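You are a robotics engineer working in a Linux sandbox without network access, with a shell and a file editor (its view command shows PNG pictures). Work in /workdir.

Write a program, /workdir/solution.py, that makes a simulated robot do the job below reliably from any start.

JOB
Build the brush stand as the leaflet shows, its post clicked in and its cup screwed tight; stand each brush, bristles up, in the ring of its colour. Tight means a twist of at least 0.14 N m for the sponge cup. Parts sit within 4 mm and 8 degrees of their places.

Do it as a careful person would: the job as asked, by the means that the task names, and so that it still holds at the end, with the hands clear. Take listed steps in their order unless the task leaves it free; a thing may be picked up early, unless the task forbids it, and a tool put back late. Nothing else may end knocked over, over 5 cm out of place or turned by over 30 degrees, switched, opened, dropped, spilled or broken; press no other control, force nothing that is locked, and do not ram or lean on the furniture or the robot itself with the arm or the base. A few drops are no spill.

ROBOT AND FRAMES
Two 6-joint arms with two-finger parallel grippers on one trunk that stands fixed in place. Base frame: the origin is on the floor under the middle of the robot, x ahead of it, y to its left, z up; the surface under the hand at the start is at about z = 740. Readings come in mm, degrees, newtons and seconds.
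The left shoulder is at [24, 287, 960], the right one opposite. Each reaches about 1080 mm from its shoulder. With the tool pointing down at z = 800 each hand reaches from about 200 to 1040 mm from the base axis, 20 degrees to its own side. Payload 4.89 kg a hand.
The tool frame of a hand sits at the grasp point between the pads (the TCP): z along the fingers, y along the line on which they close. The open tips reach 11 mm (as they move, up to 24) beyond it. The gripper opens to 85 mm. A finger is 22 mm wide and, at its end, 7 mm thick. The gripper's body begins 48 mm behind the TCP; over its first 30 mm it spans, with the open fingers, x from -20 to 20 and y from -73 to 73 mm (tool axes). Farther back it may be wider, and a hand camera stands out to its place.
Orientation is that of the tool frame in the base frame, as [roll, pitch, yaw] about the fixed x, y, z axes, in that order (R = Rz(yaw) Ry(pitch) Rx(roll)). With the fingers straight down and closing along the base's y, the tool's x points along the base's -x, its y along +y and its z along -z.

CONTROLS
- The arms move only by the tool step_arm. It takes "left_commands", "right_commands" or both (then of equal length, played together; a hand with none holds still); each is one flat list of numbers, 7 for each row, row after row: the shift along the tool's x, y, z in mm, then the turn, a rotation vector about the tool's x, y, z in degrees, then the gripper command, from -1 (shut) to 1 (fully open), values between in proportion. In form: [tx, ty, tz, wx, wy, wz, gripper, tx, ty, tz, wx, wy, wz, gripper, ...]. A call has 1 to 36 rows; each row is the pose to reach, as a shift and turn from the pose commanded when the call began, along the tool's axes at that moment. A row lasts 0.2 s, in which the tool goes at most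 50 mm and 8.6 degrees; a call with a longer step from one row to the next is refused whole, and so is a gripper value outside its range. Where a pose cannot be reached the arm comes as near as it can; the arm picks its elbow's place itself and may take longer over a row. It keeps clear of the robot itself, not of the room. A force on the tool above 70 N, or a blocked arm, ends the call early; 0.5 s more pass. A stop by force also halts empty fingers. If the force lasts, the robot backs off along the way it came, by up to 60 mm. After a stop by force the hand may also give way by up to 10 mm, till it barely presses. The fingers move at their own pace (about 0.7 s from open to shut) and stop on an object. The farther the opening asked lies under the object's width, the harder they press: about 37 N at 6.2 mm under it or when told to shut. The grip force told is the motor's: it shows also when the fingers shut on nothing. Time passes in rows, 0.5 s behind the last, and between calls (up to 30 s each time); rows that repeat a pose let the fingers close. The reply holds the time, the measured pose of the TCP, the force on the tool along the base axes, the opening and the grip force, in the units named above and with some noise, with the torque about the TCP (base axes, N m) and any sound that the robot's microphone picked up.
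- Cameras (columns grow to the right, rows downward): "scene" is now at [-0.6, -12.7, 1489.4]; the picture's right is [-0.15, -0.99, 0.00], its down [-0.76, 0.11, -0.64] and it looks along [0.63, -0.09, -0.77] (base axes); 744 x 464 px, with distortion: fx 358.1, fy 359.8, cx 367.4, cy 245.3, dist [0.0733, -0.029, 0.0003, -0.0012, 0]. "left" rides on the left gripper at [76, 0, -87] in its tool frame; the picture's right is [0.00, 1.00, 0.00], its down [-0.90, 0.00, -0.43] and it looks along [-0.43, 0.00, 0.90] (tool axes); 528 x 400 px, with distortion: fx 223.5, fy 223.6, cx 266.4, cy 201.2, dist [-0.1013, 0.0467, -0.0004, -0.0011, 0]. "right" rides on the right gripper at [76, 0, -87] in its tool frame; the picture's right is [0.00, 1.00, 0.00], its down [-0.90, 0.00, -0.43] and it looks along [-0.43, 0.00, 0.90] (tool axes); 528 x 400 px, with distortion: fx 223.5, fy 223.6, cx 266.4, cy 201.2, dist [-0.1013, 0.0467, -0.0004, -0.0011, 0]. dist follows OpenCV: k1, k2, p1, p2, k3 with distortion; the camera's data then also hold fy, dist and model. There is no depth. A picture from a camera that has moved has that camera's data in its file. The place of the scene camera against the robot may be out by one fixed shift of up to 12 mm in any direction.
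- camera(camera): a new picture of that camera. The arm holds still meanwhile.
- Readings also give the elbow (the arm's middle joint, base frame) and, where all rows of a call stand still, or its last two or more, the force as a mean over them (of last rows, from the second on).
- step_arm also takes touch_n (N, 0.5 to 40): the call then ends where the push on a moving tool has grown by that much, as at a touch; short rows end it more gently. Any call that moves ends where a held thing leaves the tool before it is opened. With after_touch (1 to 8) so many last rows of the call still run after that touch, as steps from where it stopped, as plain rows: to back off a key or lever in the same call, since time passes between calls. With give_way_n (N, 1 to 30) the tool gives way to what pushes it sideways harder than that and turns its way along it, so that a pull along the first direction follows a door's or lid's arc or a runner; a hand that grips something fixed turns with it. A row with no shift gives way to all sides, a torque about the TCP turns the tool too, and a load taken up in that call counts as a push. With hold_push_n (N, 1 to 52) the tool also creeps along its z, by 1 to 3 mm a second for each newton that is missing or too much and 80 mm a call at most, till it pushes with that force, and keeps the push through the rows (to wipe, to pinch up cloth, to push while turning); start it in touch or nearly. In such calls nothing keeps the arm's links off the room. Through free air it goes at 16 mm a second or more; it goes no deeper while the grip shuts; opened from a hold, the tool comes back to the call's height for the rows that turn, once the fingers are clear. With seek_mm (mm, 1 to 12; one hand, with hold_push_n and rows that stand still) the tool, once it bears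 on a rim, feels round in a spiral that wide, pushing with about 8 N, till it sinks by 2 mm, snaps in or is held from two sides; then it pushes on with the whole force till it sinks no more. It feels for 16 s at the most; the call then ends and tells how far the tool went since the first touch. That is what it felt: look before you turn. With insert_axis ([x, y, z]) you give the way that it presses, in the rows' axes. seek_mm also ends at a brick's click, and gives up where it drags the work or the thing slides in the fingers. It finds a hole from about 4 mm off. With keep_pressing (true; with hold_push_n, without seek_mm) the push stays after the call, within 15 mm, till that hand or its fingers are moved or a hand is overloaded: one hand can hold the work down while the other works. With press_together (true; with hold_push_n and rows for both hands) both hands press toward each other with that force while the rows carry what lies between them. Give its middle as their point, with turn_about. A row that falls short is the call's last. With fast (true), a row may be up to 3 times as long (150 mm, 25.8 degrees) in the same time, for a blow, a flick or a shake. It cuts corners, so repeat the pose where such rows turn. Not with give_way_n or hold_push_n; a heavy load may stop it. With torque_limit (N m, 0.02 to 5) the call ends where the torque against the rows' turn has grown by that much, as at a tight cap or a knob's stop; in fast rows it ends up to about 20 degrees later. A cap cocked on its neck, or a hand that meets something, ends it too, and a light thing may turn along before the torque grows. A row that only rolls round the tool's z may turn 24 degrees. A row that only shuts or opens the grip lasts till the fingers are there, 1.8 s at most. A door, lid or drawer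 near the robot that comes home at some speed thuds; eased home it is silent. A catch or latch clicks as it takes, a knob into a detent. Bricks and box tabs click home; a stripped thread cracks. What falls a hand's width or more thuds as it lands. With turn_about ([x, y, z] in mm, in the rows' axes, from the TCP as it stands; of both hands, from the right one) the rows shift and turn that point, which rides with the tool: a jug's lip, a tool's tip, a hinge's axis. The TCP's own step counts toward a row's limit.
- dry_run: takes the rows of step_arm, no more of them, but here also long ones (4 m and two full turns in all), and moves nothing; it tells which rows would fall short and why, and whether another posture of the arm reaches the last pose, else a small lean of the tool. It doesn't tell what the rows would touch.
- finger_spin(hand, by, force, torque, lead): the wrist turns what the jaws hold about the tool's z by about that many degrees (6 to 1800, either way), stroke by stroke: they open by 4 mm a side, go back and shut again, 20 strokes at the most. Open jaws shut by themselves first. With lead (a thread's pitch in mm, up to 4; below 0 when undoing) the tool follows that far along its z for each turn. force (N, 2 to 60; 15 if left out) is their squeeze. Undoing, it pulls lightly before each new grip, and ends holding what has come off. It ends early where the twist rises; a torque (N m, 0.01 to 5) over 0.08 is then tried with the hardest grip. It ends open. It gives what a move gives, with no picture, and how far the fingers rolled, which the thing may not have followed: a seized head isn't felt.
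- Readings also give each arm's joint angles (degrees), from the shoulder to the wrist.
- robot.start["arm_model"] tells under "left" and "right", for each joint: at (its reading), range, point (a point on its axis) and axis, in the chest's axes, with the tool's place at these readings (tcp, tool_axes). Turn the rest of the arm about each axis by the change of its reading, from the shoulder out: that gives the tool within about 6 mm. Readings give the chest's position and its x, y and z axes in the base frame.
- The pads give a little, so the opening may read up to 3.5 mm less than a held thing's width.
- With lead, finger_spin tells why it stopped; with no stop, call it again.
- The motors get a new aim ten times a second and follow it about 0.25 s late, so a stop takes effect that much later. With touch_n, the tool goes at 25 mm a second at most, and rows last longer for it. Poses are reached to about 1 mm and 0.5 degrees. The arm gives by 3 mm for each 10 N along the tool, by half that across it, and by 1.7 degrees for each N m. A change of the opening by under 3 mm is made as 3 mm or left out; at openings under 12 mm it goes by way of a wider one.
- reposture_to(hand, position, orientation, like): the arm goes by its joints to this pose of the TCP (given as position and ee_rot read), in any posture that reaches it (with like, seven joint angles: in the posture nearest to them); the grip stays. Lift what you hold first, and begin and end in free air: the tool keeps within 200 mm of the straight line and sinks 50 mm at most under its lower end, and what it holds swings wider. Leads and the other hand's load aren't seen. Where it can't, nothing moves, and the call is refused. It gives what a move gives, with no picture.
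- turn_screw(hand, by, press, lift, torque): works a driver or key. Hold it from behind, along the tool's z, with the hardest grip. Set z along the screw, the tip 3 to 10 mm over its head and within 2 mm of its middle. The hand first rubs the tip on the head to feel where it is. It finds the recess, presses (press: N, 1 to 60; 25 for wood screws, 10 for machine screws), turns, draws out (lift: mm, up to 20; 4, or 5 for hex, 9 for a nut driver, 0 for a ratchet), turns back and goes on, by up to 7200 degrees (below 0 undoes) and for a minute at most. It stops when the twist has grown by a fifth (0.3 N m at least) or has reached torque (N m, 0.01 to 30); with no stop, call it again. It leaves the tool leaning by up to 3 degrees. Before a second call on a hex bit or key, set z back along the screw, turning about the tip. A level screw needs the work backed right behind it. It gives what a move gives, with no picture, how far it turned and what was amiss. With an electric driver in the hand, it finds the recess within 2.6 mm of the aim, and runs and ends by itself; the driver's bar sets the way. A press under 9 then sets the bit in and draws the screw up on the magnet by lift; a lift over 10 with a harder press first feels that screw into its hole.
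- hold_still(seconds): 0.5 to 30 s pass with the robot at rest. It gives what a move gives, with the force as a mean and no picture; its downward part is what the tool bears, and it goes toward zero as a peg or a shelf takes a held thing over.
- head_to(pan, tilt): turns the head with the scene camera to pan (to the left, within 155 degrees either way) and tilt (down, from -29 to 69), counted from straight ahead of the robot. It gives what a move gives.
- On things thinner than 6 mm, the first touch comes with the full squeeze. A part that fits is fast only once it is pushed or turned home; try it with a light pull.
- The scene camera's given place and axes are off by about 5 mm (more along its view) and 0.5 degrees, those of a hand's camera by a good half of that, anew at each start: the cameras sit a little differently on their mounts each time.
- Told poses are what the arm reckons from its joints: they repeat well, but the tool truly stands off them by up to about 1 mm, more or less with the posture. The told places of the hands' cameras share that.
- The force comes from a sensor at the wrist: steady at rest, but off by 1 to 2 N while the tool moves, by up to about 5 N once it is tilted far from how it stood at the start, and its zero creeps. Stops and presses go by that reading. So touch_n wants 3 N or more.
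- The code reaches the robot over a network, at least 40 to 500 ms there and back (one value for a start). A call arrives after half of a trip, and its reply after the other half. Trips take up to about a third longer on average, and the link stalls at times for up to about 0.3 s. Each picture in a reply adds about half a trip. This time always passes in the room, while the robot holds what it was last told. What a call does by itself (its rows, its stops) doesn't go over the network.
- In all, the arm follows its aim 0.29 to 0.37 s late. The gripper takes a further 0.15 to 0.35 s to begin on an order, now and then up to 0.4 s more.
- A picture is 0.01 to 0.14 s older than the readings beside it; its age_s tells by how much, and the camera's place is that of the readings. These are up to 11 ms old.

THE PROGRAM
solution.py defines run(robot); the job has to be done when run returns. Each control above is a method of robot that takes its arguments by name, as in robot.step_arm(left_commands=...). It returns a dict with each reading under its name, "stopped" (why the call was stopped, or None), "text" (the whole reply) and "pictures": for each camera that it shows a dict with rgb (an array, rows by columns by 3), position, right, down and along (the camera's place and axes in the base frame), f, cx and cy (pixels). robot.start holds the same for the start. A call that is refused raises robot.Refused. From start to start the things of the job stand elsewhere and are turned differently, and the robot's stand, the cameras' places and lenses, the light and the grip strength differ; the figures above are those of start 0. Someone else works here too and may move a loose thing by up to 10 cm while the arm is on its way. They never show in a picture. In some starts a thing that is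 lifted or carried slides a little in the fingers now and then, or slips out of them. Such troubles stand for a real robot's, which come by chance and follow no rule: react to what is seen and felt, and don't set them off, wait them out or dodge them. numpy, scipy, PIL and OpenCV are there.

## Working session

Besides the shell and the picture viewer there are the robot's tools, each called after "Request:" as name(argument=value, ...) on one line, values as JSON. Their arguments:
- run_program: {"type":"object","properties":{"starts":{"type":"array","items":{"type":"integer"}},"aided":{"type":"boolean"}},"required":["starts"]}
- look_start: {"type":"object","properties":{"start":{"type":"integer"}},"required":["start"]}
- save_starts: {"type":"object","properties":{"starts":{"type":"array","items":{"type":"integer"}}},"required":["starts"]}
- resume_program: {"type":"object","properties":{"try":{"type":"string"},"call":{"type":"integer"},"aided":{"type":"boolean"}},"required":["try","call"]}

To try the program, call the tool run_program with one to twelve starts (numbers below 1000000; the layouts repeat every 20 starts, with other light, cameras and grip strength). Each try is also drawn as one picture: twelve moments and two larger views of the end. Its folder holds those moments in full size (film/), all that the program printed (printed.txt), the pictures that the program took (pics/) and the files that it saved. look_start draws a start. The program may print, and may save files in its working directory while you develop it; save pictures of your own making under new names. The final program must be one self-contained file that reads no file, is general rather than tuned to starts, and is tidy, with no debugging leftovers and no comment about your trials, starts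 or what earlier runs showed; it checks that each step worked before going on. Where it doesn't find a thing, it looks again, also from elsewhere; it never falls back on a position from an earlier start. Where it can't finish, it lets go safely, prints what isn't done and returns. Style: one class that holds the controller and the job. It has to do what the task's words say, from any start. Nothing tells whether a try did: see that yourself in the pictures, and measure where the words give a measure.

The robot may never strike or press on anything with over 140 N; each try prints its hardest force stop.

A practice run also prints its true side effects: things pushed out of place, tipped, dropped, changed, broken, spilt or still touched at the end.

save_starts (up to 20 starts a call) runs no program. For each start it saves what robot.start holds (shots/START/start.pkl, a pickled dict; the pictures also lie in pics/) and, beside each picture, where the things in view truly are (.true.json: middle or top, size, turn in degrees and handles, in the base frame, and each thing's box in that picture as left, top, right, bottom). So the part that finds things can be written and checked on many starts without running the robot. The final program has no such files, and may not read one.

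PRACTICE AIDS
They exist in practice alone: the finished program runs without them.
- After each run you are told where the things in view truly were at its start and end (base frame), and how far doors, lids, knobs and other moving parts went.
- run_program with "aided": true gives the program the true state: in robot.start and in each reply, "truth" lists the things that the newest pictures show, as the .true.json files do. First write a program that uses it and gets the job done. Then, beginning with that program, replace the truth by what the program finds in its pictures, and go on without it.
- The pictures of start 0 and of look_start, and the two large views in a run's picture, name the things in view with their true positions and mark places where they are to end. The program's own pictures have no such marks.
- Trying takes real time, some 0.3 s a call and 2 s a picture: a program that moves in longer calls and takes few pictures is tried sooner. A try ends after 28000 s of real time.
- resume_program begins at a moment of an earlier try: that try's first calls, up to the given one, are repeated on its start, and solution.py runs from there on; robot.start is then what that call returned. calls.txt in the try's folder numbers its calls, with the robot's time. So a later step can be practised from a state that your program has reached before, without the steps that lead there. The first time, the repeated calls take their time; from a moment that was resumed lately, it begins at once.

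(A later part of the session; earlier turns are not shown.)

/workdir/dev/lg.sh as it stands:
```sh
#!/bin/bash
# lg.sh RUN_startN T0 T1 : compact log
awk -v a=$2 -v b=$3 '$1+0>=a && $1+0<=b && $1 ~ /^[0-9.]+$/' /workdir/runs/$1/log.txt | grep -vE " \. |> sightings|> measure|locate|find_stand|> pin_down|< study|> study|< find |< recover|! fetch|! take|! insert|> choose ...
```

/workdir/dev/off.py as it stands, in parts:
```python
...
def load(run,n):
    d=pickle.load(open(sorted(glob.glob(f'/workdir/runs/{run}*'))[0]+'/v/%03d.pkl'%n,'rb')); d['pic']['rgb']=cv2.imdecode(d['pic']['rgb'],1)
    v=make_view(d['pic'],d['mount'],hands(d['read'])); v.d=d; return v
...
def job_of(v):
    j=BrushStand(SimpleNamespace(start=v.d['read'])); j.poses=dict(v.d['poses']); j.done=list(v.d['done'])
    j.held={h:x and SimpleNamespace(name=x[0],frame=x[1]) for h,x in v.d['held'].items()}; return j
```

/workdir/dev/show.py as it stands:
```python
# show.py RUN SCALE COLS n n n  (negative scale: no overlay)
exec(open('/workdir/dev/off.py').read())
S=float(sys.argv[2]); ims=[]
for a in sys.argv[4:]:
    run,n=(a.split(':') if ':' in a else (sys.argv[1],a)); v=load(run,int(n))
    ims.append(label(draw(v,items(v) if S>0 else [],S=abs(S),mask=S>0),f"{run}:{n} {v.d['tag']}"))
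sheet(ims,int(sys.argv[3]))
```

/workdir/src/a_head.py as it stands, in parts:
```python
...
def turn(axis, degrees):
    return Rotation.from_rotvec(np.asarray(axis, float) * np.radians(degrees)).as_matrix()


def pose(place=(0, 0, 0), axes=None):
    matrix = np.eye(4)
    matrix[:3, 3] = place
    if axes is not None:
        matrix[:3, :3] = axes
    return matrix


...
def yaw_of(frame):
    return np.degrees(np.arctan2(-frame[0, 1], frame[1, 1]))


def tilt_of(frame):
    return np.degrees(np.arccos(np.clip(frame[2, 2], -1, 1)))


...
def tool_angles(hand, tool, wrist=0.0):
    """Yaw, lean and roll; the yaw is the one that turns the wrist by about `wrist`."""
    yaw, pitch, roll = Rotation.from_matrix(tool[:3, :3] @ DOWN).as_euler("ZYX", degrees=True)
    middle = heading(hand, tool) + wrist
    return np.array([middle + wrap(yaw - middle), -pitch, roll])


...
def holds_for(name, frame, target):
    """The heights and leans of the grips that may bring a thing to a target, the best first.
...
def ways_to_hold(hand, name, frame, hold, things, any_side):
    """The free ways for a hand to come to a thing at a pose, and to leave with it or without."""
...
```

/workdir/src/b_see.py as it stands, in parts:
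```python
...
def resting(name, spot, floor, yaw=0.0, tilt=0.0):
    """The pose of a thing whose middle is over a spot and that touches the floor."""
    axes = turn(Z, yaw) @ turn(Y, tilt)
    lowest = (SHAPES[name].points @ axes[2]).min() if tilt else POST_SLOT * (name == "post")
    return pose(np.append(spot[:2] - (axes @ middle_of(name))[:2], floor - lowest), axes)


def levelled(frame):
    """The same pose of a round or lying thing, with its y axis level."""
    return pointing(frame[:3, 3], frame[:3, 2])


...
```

```bash
cd /workdir && dev/lg.sh 026_start181 160 420 220 | head -50
```

```text
v29  160.9 [(0.54, [629, 233, 766], 0)]
 160.9 < pin_down True  disc [633.3 233. 766. ] yaw -1.2 tilt 0.0 | err [-0.7 0. 0. ] yaw -1.0 tilt 0
 160.9 > take left disc
 160.9 [((0.22), ([-16.2, -0. , 0. ]), 56), ((0.28), ([-14.9, -0. , 0. ]), 56)]
v30  168.4 < measure True  disc [633. 233.2 766. ] yaw -1.2 tilt 0.0 | err [-1. 0.2 0. ] yaw -1.0 tilt 0
v31  171.1 < measure False  disc [633. 233.2 766. ] yaw -1.2 tilt 0.0 | err [ 21. -20.8 0. ] yaw -1.0 tilt 0
 171.1 ! install ('the disc is not where it was')
 171.1 > recover left disc False
v32 v33  196.4 > find_parts left
v34 v35 v36 v37  208.2 > search ['disc']
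 208.2 [(0.52, [607, 254, 766], 0)]
 208.2 < search []  disc [611.2 253.6 766. ] yaw -0.8 tilt 0.0 | err [-0.8 -0.4 0. ] yaw -1.0 tilt 0
 208.2 > search ['gold sleeve', 'cup', 'egg']
 208.2 [(0.7, [494, 239, 776], 0), (0.52, [439, 364, 760], 0), (0.51, [437, 372, 754], 89), (0.49, [493, 238, 770], 89)]
 208.2 [(0.69, [438, 365, 758], 69), (0.59, [438, 366, 754], 0), (0.53, [496, 239, 770], 0), (0.49, [495, 234, 774], 69)]
 208.2 [(0.89, [464, 167, 783], 0), (0.78, [465, 160, 773], 114), (0.76, [464, 160, 775], 95), (0.75, [465, 160, 777], 77)]
 208.2 < search []  
 208.2 < find_parts 
 208.2 > install left disc
v38 v39 v40  222.6 [(0.53, [607, 254, 766], 0)]
 222.6 < pin_down True  disc [611.6 253.7 766. ] yaw -1.3 tilt 0.0 | err [-0.4 -0.3 0. ] yaw -1.0 tilt 0
 222.6 > take left disc
 222.6 [((0.22), ([-16.3, -0. , 0. ]), 56), ((0.28), ([-15., -0., 0.]), 56)]
v41  229.6 < measure True  disc [611.2 253.8 766. ] yaw -1.2 tilt 0.0 | err [-0.8 -0.2 0. ] yaw -1.0 tilt 0
v42  232.3 < measure True  disc [611.3 253.8 766. ] yaw -1.2 tilt 0.0 | err [-0.7 -0.2 0. ] yaw -1.0 tilt 0
v43  234.9 < measure True  disc [611.2 253.8 766. ] yaw -1.2 tilt 0.0 | err [-0.8 -0.2 0. ] yaw -1.0 tilt 0
 239.4 > insert left disc
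v44  244.8 held [ 0.1 0. 31.5] [ 0. -0. -57.3] disc [577.3 -1.1 901.9] yaw -0.1 tilt 0.1 | err [-0.7 0.9 -0.1] yaw 0.0 tilt 0
v45  244.8 < measure True  
 260.9 ["left joints allow a turn about the tool's z of: [180.0, -160.0]", 'the left tool went since the first touch: [-0.5, 2.3, -13.0]', 'stopped in row 3 (left hand): it sank and bears again, or is held from two sides
v46  268.4 held [-0.3 0. 31.7] [ -0.4 0. -57.3] disc [575.2 -6.4 901.8] yaw 0.1 tilt 0.4 | err [-0.8 0.6 -0.2] yaw 0.0 tilt 1
 268.4 CORRECTED disc [ 0.4 -0.1 -0.2] turn 0.5 was err [-1.3 0.7 0. ] yaw 0.0 tilt 1
v47  268.4 < measure True  
 283.4 ["left joints allow a turn about the tool's z of: [180.0, -160.0]", 'the left tool went since the first touch: [-0.7, 2.9, -13.0]', 'stopped in row 3 (left hand): it sank and bears again, or is held from two sides
v48  290.9 held [ 0.2 0. 31.8] [ -0.7 0. -57.3] disc [574.4 -6.4 902.1] yaw 0.2 tilt 0.2 | err [-1.6 0.6 0.1] yaw 0.0 tilt 0
 290.9 CORRECTED disc [-0.5 0.1 -0.1] turn 0.3 was err [-1.1 0.5 0.2] yaw 0.0 tilt 0
v49  290.9 < measure True  
 306.6 ["left joints allow a turn about the tool's z of: [180.0, -160.0]", 'the left tool went since the first touch: [-1.3, 3.1, -13.0]', 'stopped in row 3 (left hand): it sank and bears again, or is held from two sides
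v50  314.0 held [ 0.3 0. 31.7] [ -1. 0. -57.3] disc [575.2 -7.1 902.3] yaw 0.0 tilt 0.2 | err [-0.8 -0.1 -0.7] yaw 0.0 tilt 0
 314.0 CORRECTED disc [-0.1 0. 0.1] turn 0.4 was err [-0.8 -0.1 -0.8] yaw 0.0 tilt 0
v51  314.0 < measure True  
 330.4 ["left joints allow a turn about the tool's z of: [190.0, -160.0]", 'the left tool went since the first touch: [0.2, 3.1, -12.9]', 'stopped in row 3 (left hand): it sank and bears again, or is held from two sides;
 336.4 ! install ('the disc does not go in')
 336.4 > put_back left
 338.3 > put_down left
 347.9 > release left
 351.4 < release 
 351.4 < put_down 
 351.4 < put_back 
 351.4 > recover left disc False
```

```bash
cd /workdir && awk '$1>239 && $1<292' runs/026_start181/log.txt | sed -e 's/  */ /g' | cut -c1-210; grep -A3 "< check_stand" runs/026_start181/log.txt | sed -n 1,30p | grep foot | cut -c1-160
```

```text
 239.4 . step l [607.3 254.3 803.4] [-16.1 -0. -0.1] F [-0.2 0. -2.1] g 31.7 39.1 {'touch_n': 6} 
 239.4 < fetch cpu 2.5
 239.4 > insert left disc
 241.2 . step l [607.5 253.7 924. ] [-16.1 -0. -0.1] F [-0.3 0.1 -1.1] g 31.7 38.6 
 243.5 . step l [572.3 -1.4 923.1] [-15. -0.1 0.1] F [-0.1 0.2 -1.3] g 31.7 38.5 
 244.8 . step l [573.4 -1.2 923.4] [-15. -0.1 0.1] F [-0.6 0.4 -1.3] g 31.7 38.8 
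 244.8 * view 44 left
 244.8 > check_grip left False
 244.8 held [ 0.1 0. 31.5] [ 0. -0. -57.3] disc [577.3 -1.1 901.9] yaw -0.1 tilt 0.1 | err [-0.7 0.9 -0.1] yaw 0.0 tilt 0
 244.8 < check_grip cpu 0.2
 244.8 > check_stand left
 244.8 * view 45 right
 244.8 > measure foot ['post', 'black sleeve']
 244.8 < measure True cpu 0.1 
 244.8 < check_stand cpu 0.1 foot [575.1 -6.7 751. ] yaw 0.4 tilt 0.0 | err [-0.9 -6.7 0. ] yaw 0.0 tilt 0
 246.8 . step l [571.8 -6.5 919.3] [-14.5 -0. 0.1] F [-0.5 0.5 -1. ] g 31.7 38.6 
 250.2 . step l [572. -6.8 906.9] [-14.5 -0.1 0.1] F [-0.5 0.2 -0.7] g 31.7 39.3 {'touch_n': 3} 
 251.6 . step l [571. -6.7 905. ] [-14.5 -0.1 0.1] F [-0.3 0.3 -0.5] g 31.7 39.3 
 252.9 . step l [571. -6.4 899.2] [-14.5 -0.1 0.1] F [-0.7 0.2 0.9] g 31.7 38.5 {'touch_n': 4} stopped in row 4 (left hand): TOUCH 
 254.3 . step l [571.1 -6.4 899.2] [-14.5 -0.1 0.1] F [-0.7 0.4 1.3] g 31.7 38.4 {'touch_n': 6} stopped in row 4 (left hand): TOUCH 
 255.7 . step l [571.1 -6.4 899.2] [-14.5 -0.1 0.1] F [-0.5 -0.1 0.6] g 31.7 39.1 {'touch_n': 6} stopped in row 4 (left hand): TOUCH 
 260.9 . step l [570.6 -4.4 886. ] [-14.5 0.2 0.3] F [-0.4 0.1 1. ] g 31.7 38.8 {'hold_push_n': 8, 'seek_mm': 4} stopped in row 3 (left hand): it sank and bears again, or is held from two sides; the commanded p
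 260.9 ["left joints allow a turn about the tool's z of: [180.0, -160.0]", 'the left tool went since the first touch: [-0.5, 2.3, -13.0]', 'stopped in row 3 (left hand): it sank and bears again, or is held from
 262.0 . hold l [570.6 -4.4 886. ] [-14.5 0.2 0.3] F [-0.3 -0.1 0.5] g 31.7 38.7 {'seconds': 0.5} 
 263.2 . step l [570.7 -4.4 886. ] [-14.5 0.2 0.3] F [-0.8 0.3 1.4] g 31.7 38.9 {'touch_n': 4} stopped in row 3 (left hand): TOUCH 
 264.3 . hold l [570.7 -4.4 886. ] [-14.5 0.2 0.3] F [-0.7 0.2 0.6] g 31.7 38.8 {'seconds': 0.5} 
 267.0 . step l [570.5 -4.2 924. ] [-14.5 0.2 0.3] F [-0.1 0.4 -1.8] g 31.7 39.0 {'touch_n': 6} 
 268.4 . step l [570.7 -6.4 923.5] [-14.5 0.2 0.3] F [-0.4 0.5 -1.3] g 31.7 38.5 
 268.4 * view 46 left
 268.4 > check_grip left True
 268.4 held [-0.3 0. 31.7] [ -0.4 0. -57.3] disc [575.2 -6.4 901.8] yaw 0.1 tilt 0.4 | err [-0.8 0.6 -0.2] yaw 0.0 tilt 1
 268.4 CORRECTED disc [ 0.4 -0.1 -0.2] turn 0.5 was err [-1.3 0.7 0. ] yaw 0.0 tilt 1
 268.4 < check_grip cpu 0.2
 268.4 > check_stand left
 268.4 * view 47 right
 268.4 > measure foot ['post', 'black sleeve']
 268.4 < measure True cpu 0.1 
 268.4 < check_stand cpu 0.1 foot [575.1 -6.7 751. ] yaw 0.4 tilt 0.0 | err [-0.9 -6.7 0. ] yaw 0.0 tilt 0
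 270.4 . step l [570.9 -6.7 919.4] [-14.5 0.4 -0.2] F [-0.4 0.2 -1.2] g 31.7 38.9 
 273.9 . step l [570.6 -6.4 906.9] [-14.5 0.4 -0.2] F [-0.7 0.3 -1. ] g 31.7 39.2 {'touch_n': 3} 
 275.4 . step l [570.7 -6.5 899. ] [-14.5 0.4 -0.1] F [-0.5 0.1 0.7] g 31.7 38.7 {'touch_n': 4} stopped in row 4 (left hand): TOUCH 
 276.8 . step l [570.7 -6.5 899. ] [-14.5 0.4 -0.1] F [-0.7 0.1 1.4] g 31.7 38.8 {'touch_n': 6} stopped in row 4 (left hand): TOUCH 
 278.2 . step l [570.8 -6.5 899. ] [-14.5 0.4 -0.1] F [-0.8 0.5 1.4] g 31.7 38.8 {'touch_n': 6} stopped in row 4 (left hand): TOUCH 
 283.4 . step l [570.2 -3.9 886.1] [-14.3 0.6 0.2] F [0. 0.3 1. ] g 31.7 38.7 {'hold_push_n': 8, 'seek_mm': 4} stopped in row 3 (left hand): it sank and bears again, or is held from two sides; the commanded pos
 283.4 ["left joints allow a turn about the tool's z of: [180.0, -160.0]", 'the left tool went since the first touch: [-0.7, 2.9, -13.0]', 'stopped in row 3 (left hand): it sank and bears again, or is held from
 284.6 . hold l [570.2 -3.8 886.1] [-14.3 0.5 0.2] F [ 0.2 -0.1 0.5] g 31.7 38.8 {'seconds': 0.5} 
 285.7 . step l [570.3 -3.9 886.1] [-14.3 0.6 0.2] F [-0.2 -0.2 1.6] g 31.7 39.1 {'touch_n': 4} stopped in row 3 (left hand): TOUCH 
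 286.8 . hold l [570.3 -3.9 886.1] [-14.3 0.5 0.2] F [-0.1 0. 0.6] g 31.7 38.5 {'seconds': 0.5} 
 289.5 . step l [570.2 -3.7 924.3] [-14.3 0.5 0.1] F [-0.5 0.4 -1.8] g 31.7 39.2 {'touch_n': 6} 
 290.9 . step l [570.3 -6.4 923.9] [-14.3 0.5 0.1] F [-0.2 0.2 -1.4] g 31.7 38.4 
 290.9 * view 48 left
 290.9 > check_grip left True
 290.9 held [ 0.2 0. 31.8] [ -0.7 0. -57.3] disc [574.4 -6.4 902.1] yaw 0.2 tilt 0.2 | err [-1.6 0.6 0.1] yaw 0.0 tilt 0
 290.9 CORRECTED disc [-0.5 0.1 -0.1] turn 0.3 was err [-1.1 0.5 0.2] yaw 0.0 tilt 0
 290.9 < check_grip cpu 0.2
 290.9 > check_stand left
 290.9 * view 49 right
 290.9 > measure foot ['post', 'black sleeve']
 290.9 < measure True cpu 0.1 
 290.9 < check_stand cpu 0.1 foot [575.1 -6.7 751. ] yaw 0.4 tilt 0.0 | err [-0.9 -6.7 0. ] yaw 0.0 tilt 0
  76.6    < check_stand  cpu 0.1 foot [575.1  -0.1 751. ] yaw 0.1 tilt 0.0 | err [-0.9 -0.1  0. ] yaw 0.0 tilt 0
 133.1    < check_stand  cpu 0.1 foot [575.1   0.1 751. ] yaw 0.1 tilt 0.0 | err [-0.9  0.1  0. ] yaw 0.0 tilt 0
 244.8    < check_stand  cpu 0.1 foot [575.1  -6.7 751. ] yaw 0.4 tilt 0.0 | err [-0.9 -6.7  0. ] yaw 0.0 tilt 0
 268.4    < check_stand  cpu 0.1 foot [575.1  -6.7 751. ] yaw 0.4 tilt 0.0 | err [-0.9 -6.7  0. ] yaw 0.0 tilt 0
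 290.9    < check_stand  cpu 0.1 foot [575.1  -6.7 751. ] yaw 0.4 tilt 0.0 | err [-0.9 -6.7  0. ] yaw 0.0 tilt 0
 314.0    < check_stand  cpu 0.1 foot [575.1  -6.7 751. ] yaw 0.4 tilt 0.0 | err [-0.9 -6.7  0. ] yaw 0.0 tilt 0
```

```bash
cd /workdir && awk '$1>497 && $1<590' runs/026_start189/log.txt | sed -e 's/  */ /g' | cut -c1-170 | head -70; cat > /tmp/t.py <<'EOF'
exec(open('/workdir/dev/off.py').read())
v=load('026_start189',62); j=job_of(v); name='gold sleeve'; f=j.poses[name]
print(f)
tg=resting(name,j.poses['board'][:3,3],756,60,90)
for fr in (f, f@pose(40*Z,turn(X,180)), levelled(f@pose(40*Z,turn(X,180)))):
    print('frame',yaw_of(fr),tilt_of(fr))
    for hold in holds_for(name,fr,tg):
        w=ways_to_hold('left',name,fr,hold,j.poses,False); p=ways_to_hold('left',name,tg,hold,j.poses,False)
        print(np.round(hold,1),[(round(x.cost,2),tool_angles('left',x.tool)) for x in w],[(round(x.cost,2),tool_angles('left',x.tool)) for x in p])
EOF
python3 /tmp/t.py
```

```text
 497.5 . step l [354.8 210.9 885.6] [59.8 28.1 -0. ] F [-0.4 -1.6 0.2] g 85.3 0.1 
 497.5 * view 61 left
 497.5 > pin_down gold sleeve
 497.5 > sightings gold sleeve
 497.5 [(0.8, [371, 232, 754], 89), (0.41, [377, 232, 760], 0)]
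 497.5 < pin_down True cpu 0.7 gold sleeve [369.6 232.7 753.5] yaw -9.7 tilt 89.9 | err [ 0.6 0.7 -0.5] yaw 171.0 tilt 90
 497.5 < study True cpu 0.9 gold sleeve [369.6 232.7 753.5] yaw -9.7 tilt 89.9 | err [ 0.6 0.7 -0.5] yaw 171.0 tilt 90
 497.5 > take left gold sleeve
 497.5 > choose_grasp left gold sleeve
 497.5 []
 497.5 < choose_grasp cpu 0.8
 497.5 < take cpu 0.8 gold sleeve [369.6 232.7 753.5] yaw -9.7 tilt 89.9 | err [ 0.6 0.7 -0.5] yaw 171.0 tilt 90
 497.5 > set_aside left gold sleeve
 497.5 > choose_grasp left gold sleeve
 497.5 [(np.float64(0.3), array([ 60., -45., 0.]), 51), (np.float64(0.12), array([-30.1, 45. , 0. ]), 51)]
 497.5 < choose_grasp cpu 4.1
 497.5 > choose_grasp left gold sleeve
 497.5 [(np.float64(0.29), array([-60., -45., 0.]), 51), (np.float64(0.12), array([-30.1, 45. , 0. ]), 51)]
 497.5 < choose_grasp cpu 4.1
 497.5 > choose_grasp left gold sleeve
 497.5 [(np.float64(0.25), array([ 0., -35., 0.]), 51), (np.float64(0.14), array([-30.1, 55. , 0. ]), 51)]
 497.5 < choose_grasp cpu 1.4
 497.5 > choose_grasp left gold sleeve
 497.5 [(np.float64(0.29), array([-60., -45., -0.]), 51), (np.float64(0.12), array([-30.1, 45. , 0. ]), 51)]
 497.5 < choose_grasp cpu 4.2
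 497.5 > choose_grasp left gold sleeve
 497.5 [(np.float64(0.3), array([ 60., -45., 0.]), 51), (np.float64(0.12), array([-30.1, 45. , 0. ]), 51)]
 497.5 < choose_grasp cpu 4.2
 497.5 > choose_grasp left gold sleeve
 497.5 [(np.float64(0.25), array([ 0., -35., 0.]), 51), (np.float64(0.14), array([-30.1, 55. , 0. ]), 51)]
 497.5 < choose_grasp cpu 1.5
 497.5 > choose_grasp left gold sleeve
 497.5 [(np.float64(0.3), array([ 60., -45., 0.]), 51), (np.float64(0.12), array([-30.1, 45. , 0. ]), 51)]
 497.5 < choose_grasp cpu 3.4
 497.5 > choose_grasp left gold sleeve
 497.5 [(np.float64(0.29), array([-60., -45., 0.]), 51), (np.float64(0.12), array([-30.1, 45. , 0. ]), 51)]
 497.5 < choose_grasp cpu 4.1
 497.5 > choose_grasp left gold sleeve
 497.5 [(np.float64(0.25), array([ 0., -35., 0.]), 51), (np.float64(0.14), array([-30.1, 55. , 0. ]), 51)]
 497.5 < choose_grasp cpu 2.0
 497.5 > choose_grasp left gold sleeve
 497.5 [(np.float64(0.29), array([-60., -45., -0.]), 51), (np.float64(0.12), array([-30.1, 45. , 0. ]), 51)]
 497.5 < choose_grasp cpu 4.1
 497.5 > choose_grasp left gold sleeve
 497.5 [(np.float64(0.3), array([ 60., -45., 0.]), 51), (np.float64(0.12), array([-30.1, 45. , 0. ]), 51)]
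 497.5 < choose_grasp cpu 3.5
 497.5 > choose_grasp left gold sleeve
 497.5 [(np.float64(0.25), array([ 0., -35., 0.]), 51), (np.float64(0.14), array([-30.1, 55. , 0. ]), 51)]
 497.5 < choose_grasp cpu 2.0
 497.5 > take left gold sleeve
 497.5 > choose_grasp left gold sleeve
 497.5 []
 497.5 < choose_grasp cpu 0.1
 497.5 < take cpu 0.1 gold sleeve [369.6 232.7 753.5] yaw -9.7 tilt 89.9 | err [ 0.6 0.7 -0.5] yaw 171.0 tilt 90
 497.5 < set_aside False cpu 38.4 gold sleeve [369.6 232.7 753.5] yaw -9.7 tilt 89.9 | err [ 0.6 0.7 -0.5] yaw 171.0 tilt 90
 497.5 > make_room left gold sleeve
 497.5 < make_room False cpu 0.0 gold sleeve [369.6 232.7 753.5] yaw -9.7 tilt 89.9 | err [ 0.6 0.7 -0.5] yaw 171.0 tilt 90
 497.5 ! fetch RuntimeError('there is no free way to take the gold sleeve')
 497.5 ! install RuntimeError('there is no free way to take the gold sleeve')
 497.5 > recover left gold sleeve False
 554.8 . step l [339.9 184.8 943. ] [59.7 28.1 -0. ] F [ 0.2 -2. -0.3] g 85.3 0.1 
 557.2 . step l [ 339.5 184.7 1020.2] [59.7 28.1 -0. ] F [ 0. -1.9 -0.8] g 85.3 0.1 
 560.7 . step l [ 387.8 373. 1020.3] [-23.3 26.5 -0.2] F [ 0.3 -1.2 -0.6] g 85.3 0.1 
 563.9 . step l [ 421.8 511.5 1020. ] [-85. 24.8 0.1] F [0.3 0.7 0.6] g 85.3 0.0 
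 565.4 . step l [ 421.8 511.4 1020.1] [-85. 24.8 0.1] F [0.3 0.5 0.4] g 85.3 0.1 
 565.4 > find_stand right
 568.4 . step r [ 492.4 -450. 1024.7] [84.9 24.7 0. ] F [0.4 0.1 0.2] g 85.3 0.1 
 571.7 . step r [ 515.9 -54. 1022.4] [40. 9.8 -0.2] F [ 0.6 -0.8 0.3] g 85.3 0.1 
 573.4 . step r [ 516. -54. 1024.5] [40. 9.8 -0.2] F [ 1.1 -0.5 -0.4] g 85.3 0.0 
 573.4 * view 62 right
[[  0.     0.17   0.99 349.9 ]
 [ -0.     0.99  -0.17 236.07]
 [ -1.     0.     0.   753.47]
 [  0.     0.     0.     1.  ]]
frame -9.708145074592757 89.86530967666509
[28.  90.  12.5] [] [(np.float64(0.25), array([60., -0.,  0.]))]
[ 28.  -90.   12.5] [] [(np.float64(0.27), array([-120.,   -0.,    0.]))]
[ 28. 105.  15.] [] [(np.float64(0.26), array([60., 15.,  0.]))]
[  28. -105.   15.] [] [(np.float64(0.27), array([-120.,  -15.,    0.]))]
[28. 75. 15.] [] [(np.float64(0.25), array([ 60., -15.,   0.]))]
[ 28. -75.  15.] [] [(np.float64(0.28), array([-120.,   15.,    0.]))]
[ 28. 120.  17.] [] [(np.float64(0.28), array([60., 30.,  0.]))]
[  28. -120.   17.] [] [(np.float64(0.29), array([-120.,  -30.,    0.]))]
frame 170.29185492540728 90.13469032333491
[28.  90.  12.5] [] [(np.float64(0.25), array([60., -0.,  0.]))]
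[ 28.  -90.   12.5] [(np.float64(0.22), array([-9.71,  0.13,  0.  ]))] [(np.float64(0.27), array([-120.,   -0.,    0.]))]
[ 28. 105.  15.] [] [(np.float64(0.26), array([60., 15.,  0.]))]
[  28. -105.   15.] [(np.float64(0.23), array([ -9.71, -14.87,   0.  ]))] [(np.float64(0.27), array([-120.,  -15.,    0.]))]
[28. 75. 15.] [] [(np.float64(0.25), array([ 60., -15.,   0.]))]
[ 28. -75.  15.] [(np.float64(0.23), array([-9.71, 15.13,  0.  ]))] [(np.float64(0.28), array([-120.,   15.,    0.]))]
[ 28. 120.  17.] [] [(np.float64(0.28), array([60., 30.,  0.]))]
[  28. -120.   17.] [(np.float64(0.27), array([ -9.71, -29.87,   0.  ]))] [(np.float64(0.29), array([-120.,  -30.,    0.]))]
frame 170.29185492540728 90.13469032333491
[28.  90.  12.5] [] [(np.float64(0.25), array([60., -0.,  0.]))]
[ 28.  -90.   12.5] [(np.float64(0.22), array([-9.71,  0.13,  0.  ]))] [(np.float64(0.27), array([-120.,   -0.,    0.]))]
[ 28. 105.  15.] [] [(np.float64(0.26), array([60., 15.,  0.]))]
[  28. -105.   15.] [(np.float64(0.23), array([ -9.71, -14.87,   0.  ]))] [(np.float64(0.27), array([-120.,  -15.,    0.]))]
[28. 75. 15.] [] [(np.float64(0.25), array([ 60., -15.,   0.]))]
[ 28. -75.  15.] [(np.float64(0.23), array([-9.71, 15.13,  0.  ]))] [(np.float64(0.28), array([-120.,   15.,    0.]))]
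[ 28. 120.  17.] [] [(np.float64(0.28), array([60., 30.,  0.]))]
[  28. -120.   17.] [(np.float64(0.27), array([ -9.71, -29.87,   0.  ]))] [(np.float64(0.29), array([-120.,  -30.,    0.]))]
```

```bash
cd /workdir && awk '$1>660 && $1<720' runs/026_start191/log.txt | sed -e 's/  */ /g' | cut -c1-250 | head -50; tail -30 runs/026_start191/calls.txt | cut -c1-200 | head -5; grep -n "68[0-9]\.[0-9]" runs/026_start191/calls.txt | head -20 | cut -c1-250
```

```text
 663.7 . step l [211.5 -80.3 882.2] [ 0. 27.9 -0.2] F [0.5 0.3 1.2] g 85.2 0.0 
 663.7 * view 103 left
 668.3 . step l [ 224.4 -101.7 882.2] [60.2 28. -0.3] F [-0.6 0.8 0.1] g 85.2 0.0 
 669.9 . step l [ 223.4 -102.9 881.2] [59.9 27.8 0.2] F [-0.3 1. 0.2] g 85.2 0.1 
 669.9 * view 104 left
 669.9 > pin_down disc
 669.9 > sightings disc
 669.9 []
 669.9 < pin_down False cpu 1.6
 669.9 < study False cpu 1.8
 669.9 < find False cpu 7.7
 669.9 ! fetch RuntimeError('the disc was not found')
 669.9 ! install RuntimeError('the disc was not found')
 669.9 > recover left disc False
 683.2 . step l [ 221.4 -107.3 890. ] [59.9 27.8 0.2] F [-0.2 0.4 -0.3] g 85.2 0.1 
 685.3 . step l [ 221.4 -107.2 890.9] [60. 27.8 0.2] F [-0.2 0.5 0. ] g 85.2 0.1 
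 685.3 ! recover RuntimeError('the left hand was held up')
 685.3 > let_go left
 686.6 . step l [ 221.4 -107.2 890.8] [59.9 27.8 0.2] F [-0.1 0.4 0.2] g 85.2 0.0 
 688.7 . step l [ 221.4 -107.2 890.8] [59.9 27.8 0.2] F [-0.1 0.5 0.3] g 85.2 0.1 
 688.7 < let_go cpu 0.1
 690.9 . step l [ 221.4 -107.2 890.8] [59.9 27.8 0.2] F [-0.2 0.4 0.2] g 85.2 0.1 
 690.9 > recover right disc False
 692.3 . step r [ 641.5 -455.9 1032. ] [85. 25. 0.2] F [1.1 0.6 0.3] g 85.2 0.2 
 693.7 . step r [ 641.6 -455.9 1031.9] [85. 25. 0.2] F [1. 0.8 0.1] g 85.2 0.1 
 693.7 > find_stand left
 693.7 > locate foot ['post', 'black sleeve']
 693.7 ! locate RuntimeError('the foot was not found')
 693.7 ! find_stand RuntimeError('the foot was not found')
 693.7 ! recover RuntimeError('the foot was not found')
 693.7 > recover right disc False
 696.6 . step r [ 641.6 -455.9 1031.9] [85. 25. 0.2] F [1. 0.8 0.1] g 85.2 0.1 
 698.0 . step r [ 641.6 -455.9 1031.9] [85. 25. 0.2] F [0.9 0.8 0.1] g 85.2 0.0 
 698.0 > find_stand left
 698.0 > locate foot ['post', 'black sleeve']
 698.0 ! locate RuntimeError('the foot was not found')
 698.0 ! find_stand RuntimeError('the foot was not found')
 698.0 ! recover RuntimeError('the foot was not found')
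 698.0 > recover right disc True
 701.0 . step r [ 641.6 -455.9 1031.9] [85. 25. 0.2] F [1. 0.7 0. ] g 85.2 0.1 
 702.4 . step r [ 641.6 -455.9 1031.9] [85. 25. 0.2] F [0.9 0.6 0.1] g 85.2 0.1 
 702.4 > find_stand left
 702.4 > locate foot ['post', 'black sleeve']
 702.4 ! locate RuntimeError('the foot was not found')
 702.4 ! find_stand RuntimeError('the foot was not found')
 702.4 ! recover RuntimeError('the foot was not found')
 702.4 > recover right disc False
 705.3 . step r [ 641.6 -455.9 1031.9] [85. 25. 0.2] F [1.1 0.7 0.1] g 85.2 0.1 
 706.7 . step r [ 641.6 -455.9 1031.9] [85. 25. 0.2] F [1. 0.7 0. ] g 85.2 0.1 
 706.7 > find_stand left
558 694.1 s dry_run
559 694.5 s dry_run
560 694.9 s dry_run
561 695.3 s dry_run
562 696.6 s step_arm
540:540 680.2 s dry_run
541:541 680.6 s dry_run
542:542 681.0 s dry_run
543:543 681.4 s dry_run
544:544 681.8 s dry_run
545:545 683.2 s step_arm
546:546 683.6 s dry_run
547:547 684.0 s dry_run
548:548 685.3 s step_arm
549:549 686.6 s step_arm
550:550 687.0 s dry_run
551:551 687.4 s dry_run
552:552 688.7 s step_arm
553:553 689.2 s dry_run
554:554 689.7 s dry_run
```

```bash
cd /workdir && dev/lg.sh 026_start183 75 760 220 | grep -v "^ *[0-9.]* \[((" | head -90
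```

```text
 76.7 > insert left post
 81.7 DROP post tip at [626.8 247.6 807. ]
 83.3 ! install ('the post left the fingers')
 83.3 > recover left post False
v17 v18  109.5 > find_parts left
v19 v20 v21 v22  123.4 > search ['disc']
 123.4 [(0.52, [734, 256, 766], 0)]
 123.4 < search []  disc [737.8 255.7 766. ] yaw -9.1 tilt 0.0 | err [-1.2 -0.3 0. ] yaw -9.0 tilt 0
 123.4 > search ['post', 'black sleeve', 'gold sleeve', 'cup', 'egg']
 123.4 [(0.56, [632, 154, 760], 89), (0.54, [630, 169, 760], 89)]
 123.4 [(0.79, [582, 179, 774], 0), (0.59, [581, 179, 770], 89)]
 123.4 [(0.61, [808, 112, 776], 0), (0.58, [816, 113, 770], 89), (0.56, [683, 121, 776], 0), (0.54, [690, 120, 770], 89), (0.31, [628, 193, 770], 89)]
 123.4 [(0.84, [686, 119, 770], 0), (0.84, [690, 118, 774], 69), (0.51, [810, 112, 770], 0), (0.5, [813, 112, 774], 69)]
 123.4 [(0.89, [561, 119, 783], 0), (0.78, [561, 113, 773], 114), (0.77, [561, 112, 775], 95), (0.75, [561, 113, 777], 77)]
 123.4 < search []  
 123.4 < find_parts 
 123.4 > install left post
v23 v24 v25  140.6 [(0.64, [632, 155, 760], 89), (0.6, [632, 170, 760], 89)]
 140.6 < pin_down False 
 140.6 > find left post
v26 v27 v28 v29  157.8 [(0.58, [632, 157, 760], 89), (0.55, [630, 172, 760], 89)]
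v30 v31 v32  172.0 [(0.64, [633, 155, 760], 89), (0.61, [632, 171, 760], 89)]
 172.0 < pin_down False 
v33 v34 v35  189.6 [(0.64, [633, 155, 760], 89), (0.61, [633, 171, 760], 89)]
 189.6 < pin_down False 
v36 v37 v38  205.8 []
v39 v40 v41 v42  217.2 [(0.64, [633, 155, 760], 89), (0.62, [632, 170, 760], 89), (0.34, [814, 114, 804], 0)]
v43 v44 v45  232.2 [(0.63, [632, 155, 760], 89), (0.6, [632, 171, 760], 89)]
 232.2 < pin_down False 
v46 v47 v48  247.0 [(0.64, [633, 155, 760], 89), (0.61, [632, 171, 760], 89)]
 247.0 < pin_down False 
v49 v50 v51  265.5 []
 265.5 < pin_down False 
v52  275.0 []
v53 v54 v55 v56  287.8 [(0.52, [631, 152, 760], 89), (0.51, [629, 148, 804], 0), (0.51, [629, 148, 804], 0), (0.51, [630, 169, 760], 89)]
v57 v58 v59  302.7 [(0.64, [633, 156, 760], 89), (0.61, [632, 171, 760], 89)]
 302.7 < pin_down False 
v60 v61 v62  318.7 [(0.59, [632, 155, 760], 89), (0.57, [631, 171, 760], 89)]
 318.7 < pin_down False 
v63 v64 v65  334.6 [(0.6, [633, 154, 760], 89), (0.58, [631, 171, 760], 89)]
 334.6 < pin_down False 
 334.6 ! install ('the post was not found')
 334.6 > recover left post False
v66 v67  364.5 > find_parts left
v68 v69 v70 v71  381.4 > search ['disc']
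 381.4 [(0.52, [734, 256, 766], 0)]
 381.4 < search []  disc [737.7 255.3 766. ] yaw -8.9 tilt 0.0 | err [-1.3 -0.7 0. ] yaw -9.0 tilt 0
 381.4 > search ['post', 'black sleeve', 'gold sleeve', 'cup', 'egg']
 381.4 [(0.56, [631, 154, 760], 89), (0.54, [631, 169, 760], 89)]
 381.4 [(0.8, [582, 179, 774], 0), (0.59, [582, 179, 770], 89)]
 381.4 [(0.62, [808, 112, 776], 0), (0.61, [817, 113, 770], 89), (0.55, [684, 121, 776], 0), (0.53, [694, 119, 770], 89), (0.32, [628, 193, 770], 89)]
 381.4 [(0.86, [686, 119, 770], 0), (0.84, [690, 118, 774], 69), (0.52, [811, 112, 770], 0), (0.51, [814, 112, 774], 69)]
 381.4 [(0.89, [561, 119, 783], 0), (0.77, [561, 112, 773], 114), (0.77, [561, 112, 775], 95), (0.75, [561, 113, 777], 77)]
 381.4 < search []  
 381.4 < find_parts 
 381.4 > install left post
v72 v73 v74  400.3 [(0.64, [632, 156, 760], 89), (0.61, [632, 170, 760], 89)]
 400.3 < pin_down False 
 400.3 > find left post
v75 v76 v77 v78  414.8 [(0.58, [631, 157, 760], 89), (0.56, [630, 171, 760], 89)]
v79 v80 v81  428.7 [(0.64, [632, 155, 760], 89), (0.61, [632, 171, 760], 89)]
 428.7 < pin_down False 
v82 v83 v84  446.6 [(0.65, [633, 155, 760], 89), (0.61, [632, 171, 760], 89)]
 446.6 < pin_down False 
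v85 v86 v87  461.8 []
v88 v89 v90 v91  471.9 [(0.63, [632, 155, 760], 89), (0.63, [632, 170, 760], 89)]
v92 v93 v94  485.9 [(0.64, [633, 155, 760], 89), (0.61, [632, 170, 760], 89)]
 485.9 < pin_down False 
v95 v96 v97  500.8 [(0.64, [632, 155, 760], 89), (0.6, [632, 171, 760], 89)]
 500.8 < pin_down True  post [631.3 156. 761.9] yaw -88.0 tilt 90.0 | err [ 0.3 0. -1.1] yaw -86.0 tilt 90
 500.8 > take left post
v98  512.1 < measure False  post [631.3 156. 761.9] yaw -88.0 tilt 90.0 | err [ 0.3 0. -1.1] yaw -86.0 tilt 90
 512.1 ! install ('the post is not where it was')
 512.1 > recover left post True
v99 v100  538.8 > find_parts left
v101 v102 v103 v104  551.4 > search ['disc']
 551.4 [(0.52, [734, 256, 766], 0)]
 551.4 < search []  disc [737.8 255.8 766. ] yaw -9.1 tilt 0.0 | err [-1.2 -0.2 0. ] yaw -9.0 tilt 0
 551.4 > search ['post', 'black sleeve', 'gold sleeve', 'cup', 'egg']
 551.4 [(0.56, [632, 155, 760], 89), (0.54, [631, 169, 760], 89)]
 551.4 [(0.8, [582, 179, 774], 0), (0.59, [582, 178, 770], 89)]
 551.4 [(0.61, [808, 112, 776], 0), (0.59, [817, 113, 770], 89), (0.56, [683, 121, 776], 0), (0.54, [690, 120, 770], 89), (0.3, [629, 195, 770], 89)]
 551.4 [(0.85, [686, 119, 770], 0), (0.84, [690, 118, 774], 69), (0.51, [811, 112, 770], 0), (0.49, [813, 110, 774], 69)]
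 551.4 [(0.89, [561, 119, 783], 0), (0.78, [560, 113, 773], 114), (0.77, [561, 112, 775], 95), (0.75, [561, 113, 777], 77)]
 551.4 < search []  
 551.4 < find_parts 
v105  551.4 > unseen left ['post']
v106 v107 v108  569.5 score [('post', 0.0)]
 569.5 < unseen ['post'] 
 569.5 > install left post
```

```bash
cd /workdir && dev/lg.sh 026_start180 340 460 160 | head -24; dev/lg.sh 026_start185 225 300 160 | head -12; dev/lg.sh 026_start191 246 330 160 | head -14
```

```text
 340.2 DROP disc tip at [594.1 47. 892.5]
 342.2 ! install ('the disc left the fingers')
 342.2 > recover left disc False
v57 v58  369.1 > find_parts left
v59 v60 v61 v62  381.1 > search ['disc']
 381.1 []
 381.1 < search ['disc'] 
 381.1 > search ['gold sleeve', 'cup', 'egg']
 381.1 [(0.6, [520, 113, 776], 0), (0.55, [489, 177, 776], 0), (0.54, [492, 179, 770], 89), (0.4, [523, 110, 770], 89), (0.39, [639, 79, 776], 0), (0.38, [644, 
 381.1 [(0.89, [494, 176, 770], 0), (0.76, [497, 175, 774], 69), (0.42, [523, 109, 774], 69), (0.41, [640, 81, 774], 69), (0.34, [641, 79, 770], 0), (0.34, [642
 381.1 [(0.9, [462, 113, 783], 0), (0.77, [462, 106, 775], 95), (0.77, [463, 106, 773], 114), (0.76, [462, 106, 777], 77)]
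 381.1 < search []  
 381.1 < find_parts 
v63  381.1 > unseen left ['disc']
v64 v65 v66  396.4 score [('disc', 0.0)]
 396.4 < unseen ['disc'] 
 396.4 > install left disc
 396.4 > find left disc
v67 v68 v69 v70  408.1 [(0.3, [596, 43, 772], 0)]
v71 v72 v73  421.5 []
 421.5 < pin_down False 
v74 v75 v76 v77  438.1 []
v78 v79 v80 v81  454.3 [(0.31, [140, 341, 750], 0)]
 225.9 DROP disc tip at [556.9 72.3 892.5]
 227.9 ! install ('the disc left the fingers')
 227.9 > recover left disc False
v34 v35  257.7 > find_parts left
v36 v37 v38 v39  273.4 > search ['disc']
 273.4 []
 273.4 < search ['disc'] 
 273.4 > search ['gold sleeve', 'cup', 'egg']
 273.4 [(0.56, [439, 120, 770], 89), (0.53, [434, 120, 776], 0), (0.5, [397, 217, 776], 0), (0.35, [396, 222, 770], 89), (0.32, [568, 79, 776], 0)]
 273.4 [(0.87, [439, 120, 770], 0), (0.75, [441, 118, 774], 69), (0.36, [397, 222, 774], 69), (0.35, [399, 219, 770], 0), (0.32, [571, 78, 774], 69)]
 273.4 [(0.31, [488, 59, 783], 0), (0.3, [496, 55, 773], 114)]
 273.4 < search []  
 246.3 DROP disc tip at [685.5 10.2 892.5]
 248.5 ! install ('the disc left the fingers')
 248.5 > recover left disc False
v33 v34  279.1 > find_parts left
v35 v36 v37 v38  299.1 > search ['disc']
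 299.1 []
 299.1 < search ['disc'] 
 299.1 > search ['gold sleeve', 'cup', 'egg']
 299.1 [(0.56, [586, 116, 776], 0), (0.41, [740, 83, 776], 0), (0.41, [747, 83, 770], 89), (0.37, [588, 111, 770], 89), (0.35, [663, -13, 776], 89), (0.33, [662
 299.1 [(0.43, [555, 293, 774], 69), (0.43, [591, 116, 774], 69), (0.41, [746, 80, 774], 69), (0.4, [741, 84, 770], 0), (0.4, [741, 84, 770], 0), (0.4, [741, 83
 299.1 [(0.89, [553, 172, 783], 0), (0.76, [555, 166, 773], 114), (0.74, [553, 165, 775], 95), (0.73, [554, 166, 777], 77), (0.34, [640, 69, 767], 0), (0.33, [6
 299.1 < search []  
 299.1 < find_parts 
v39  299.1 > unseen left ['disc']
```

```bash
cd /workdir && python3 dev/show.py 026_start180 -1.0 3 57 60 64 026_start185:34 026_start185:37 026_start185:38 026_start191:33 026_start191:36 026_start191:35; python3 - <<'EOF'
exec(open('/workdir/dev/off.py').read())
for r,n in (('026_start180',60),('026_start185',37),('026_start191',36)):
    print(load(r,n).d['truth'].get('guide disc'))
EOF
```

```text
{'name': 'guide disc', 'centre': [598.0, 44.0, 787.0], 'size': [172.0, 164.0, 20.0], 'yaw': -91.0, 'tilt': 14, 'foot_top_z': [751.0, 822.0]}
{'name': 'guide disc', 'centre': [551.0, 25.0, 793.0], 'size': [172.0, 164.0, 20.0], 'yaw': -64.0, 'tilt': 22, 'foot_top_z': [740.0, 846.0]}
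{'name': 'guide disc', 'centre': [698.0, 47.0, 771.0], 'size': [172.0, 164.0, 20.0], 'yaw': -93.0, 'tilt': 3, 'foot_top_z': [755.0, 787.0]}
```

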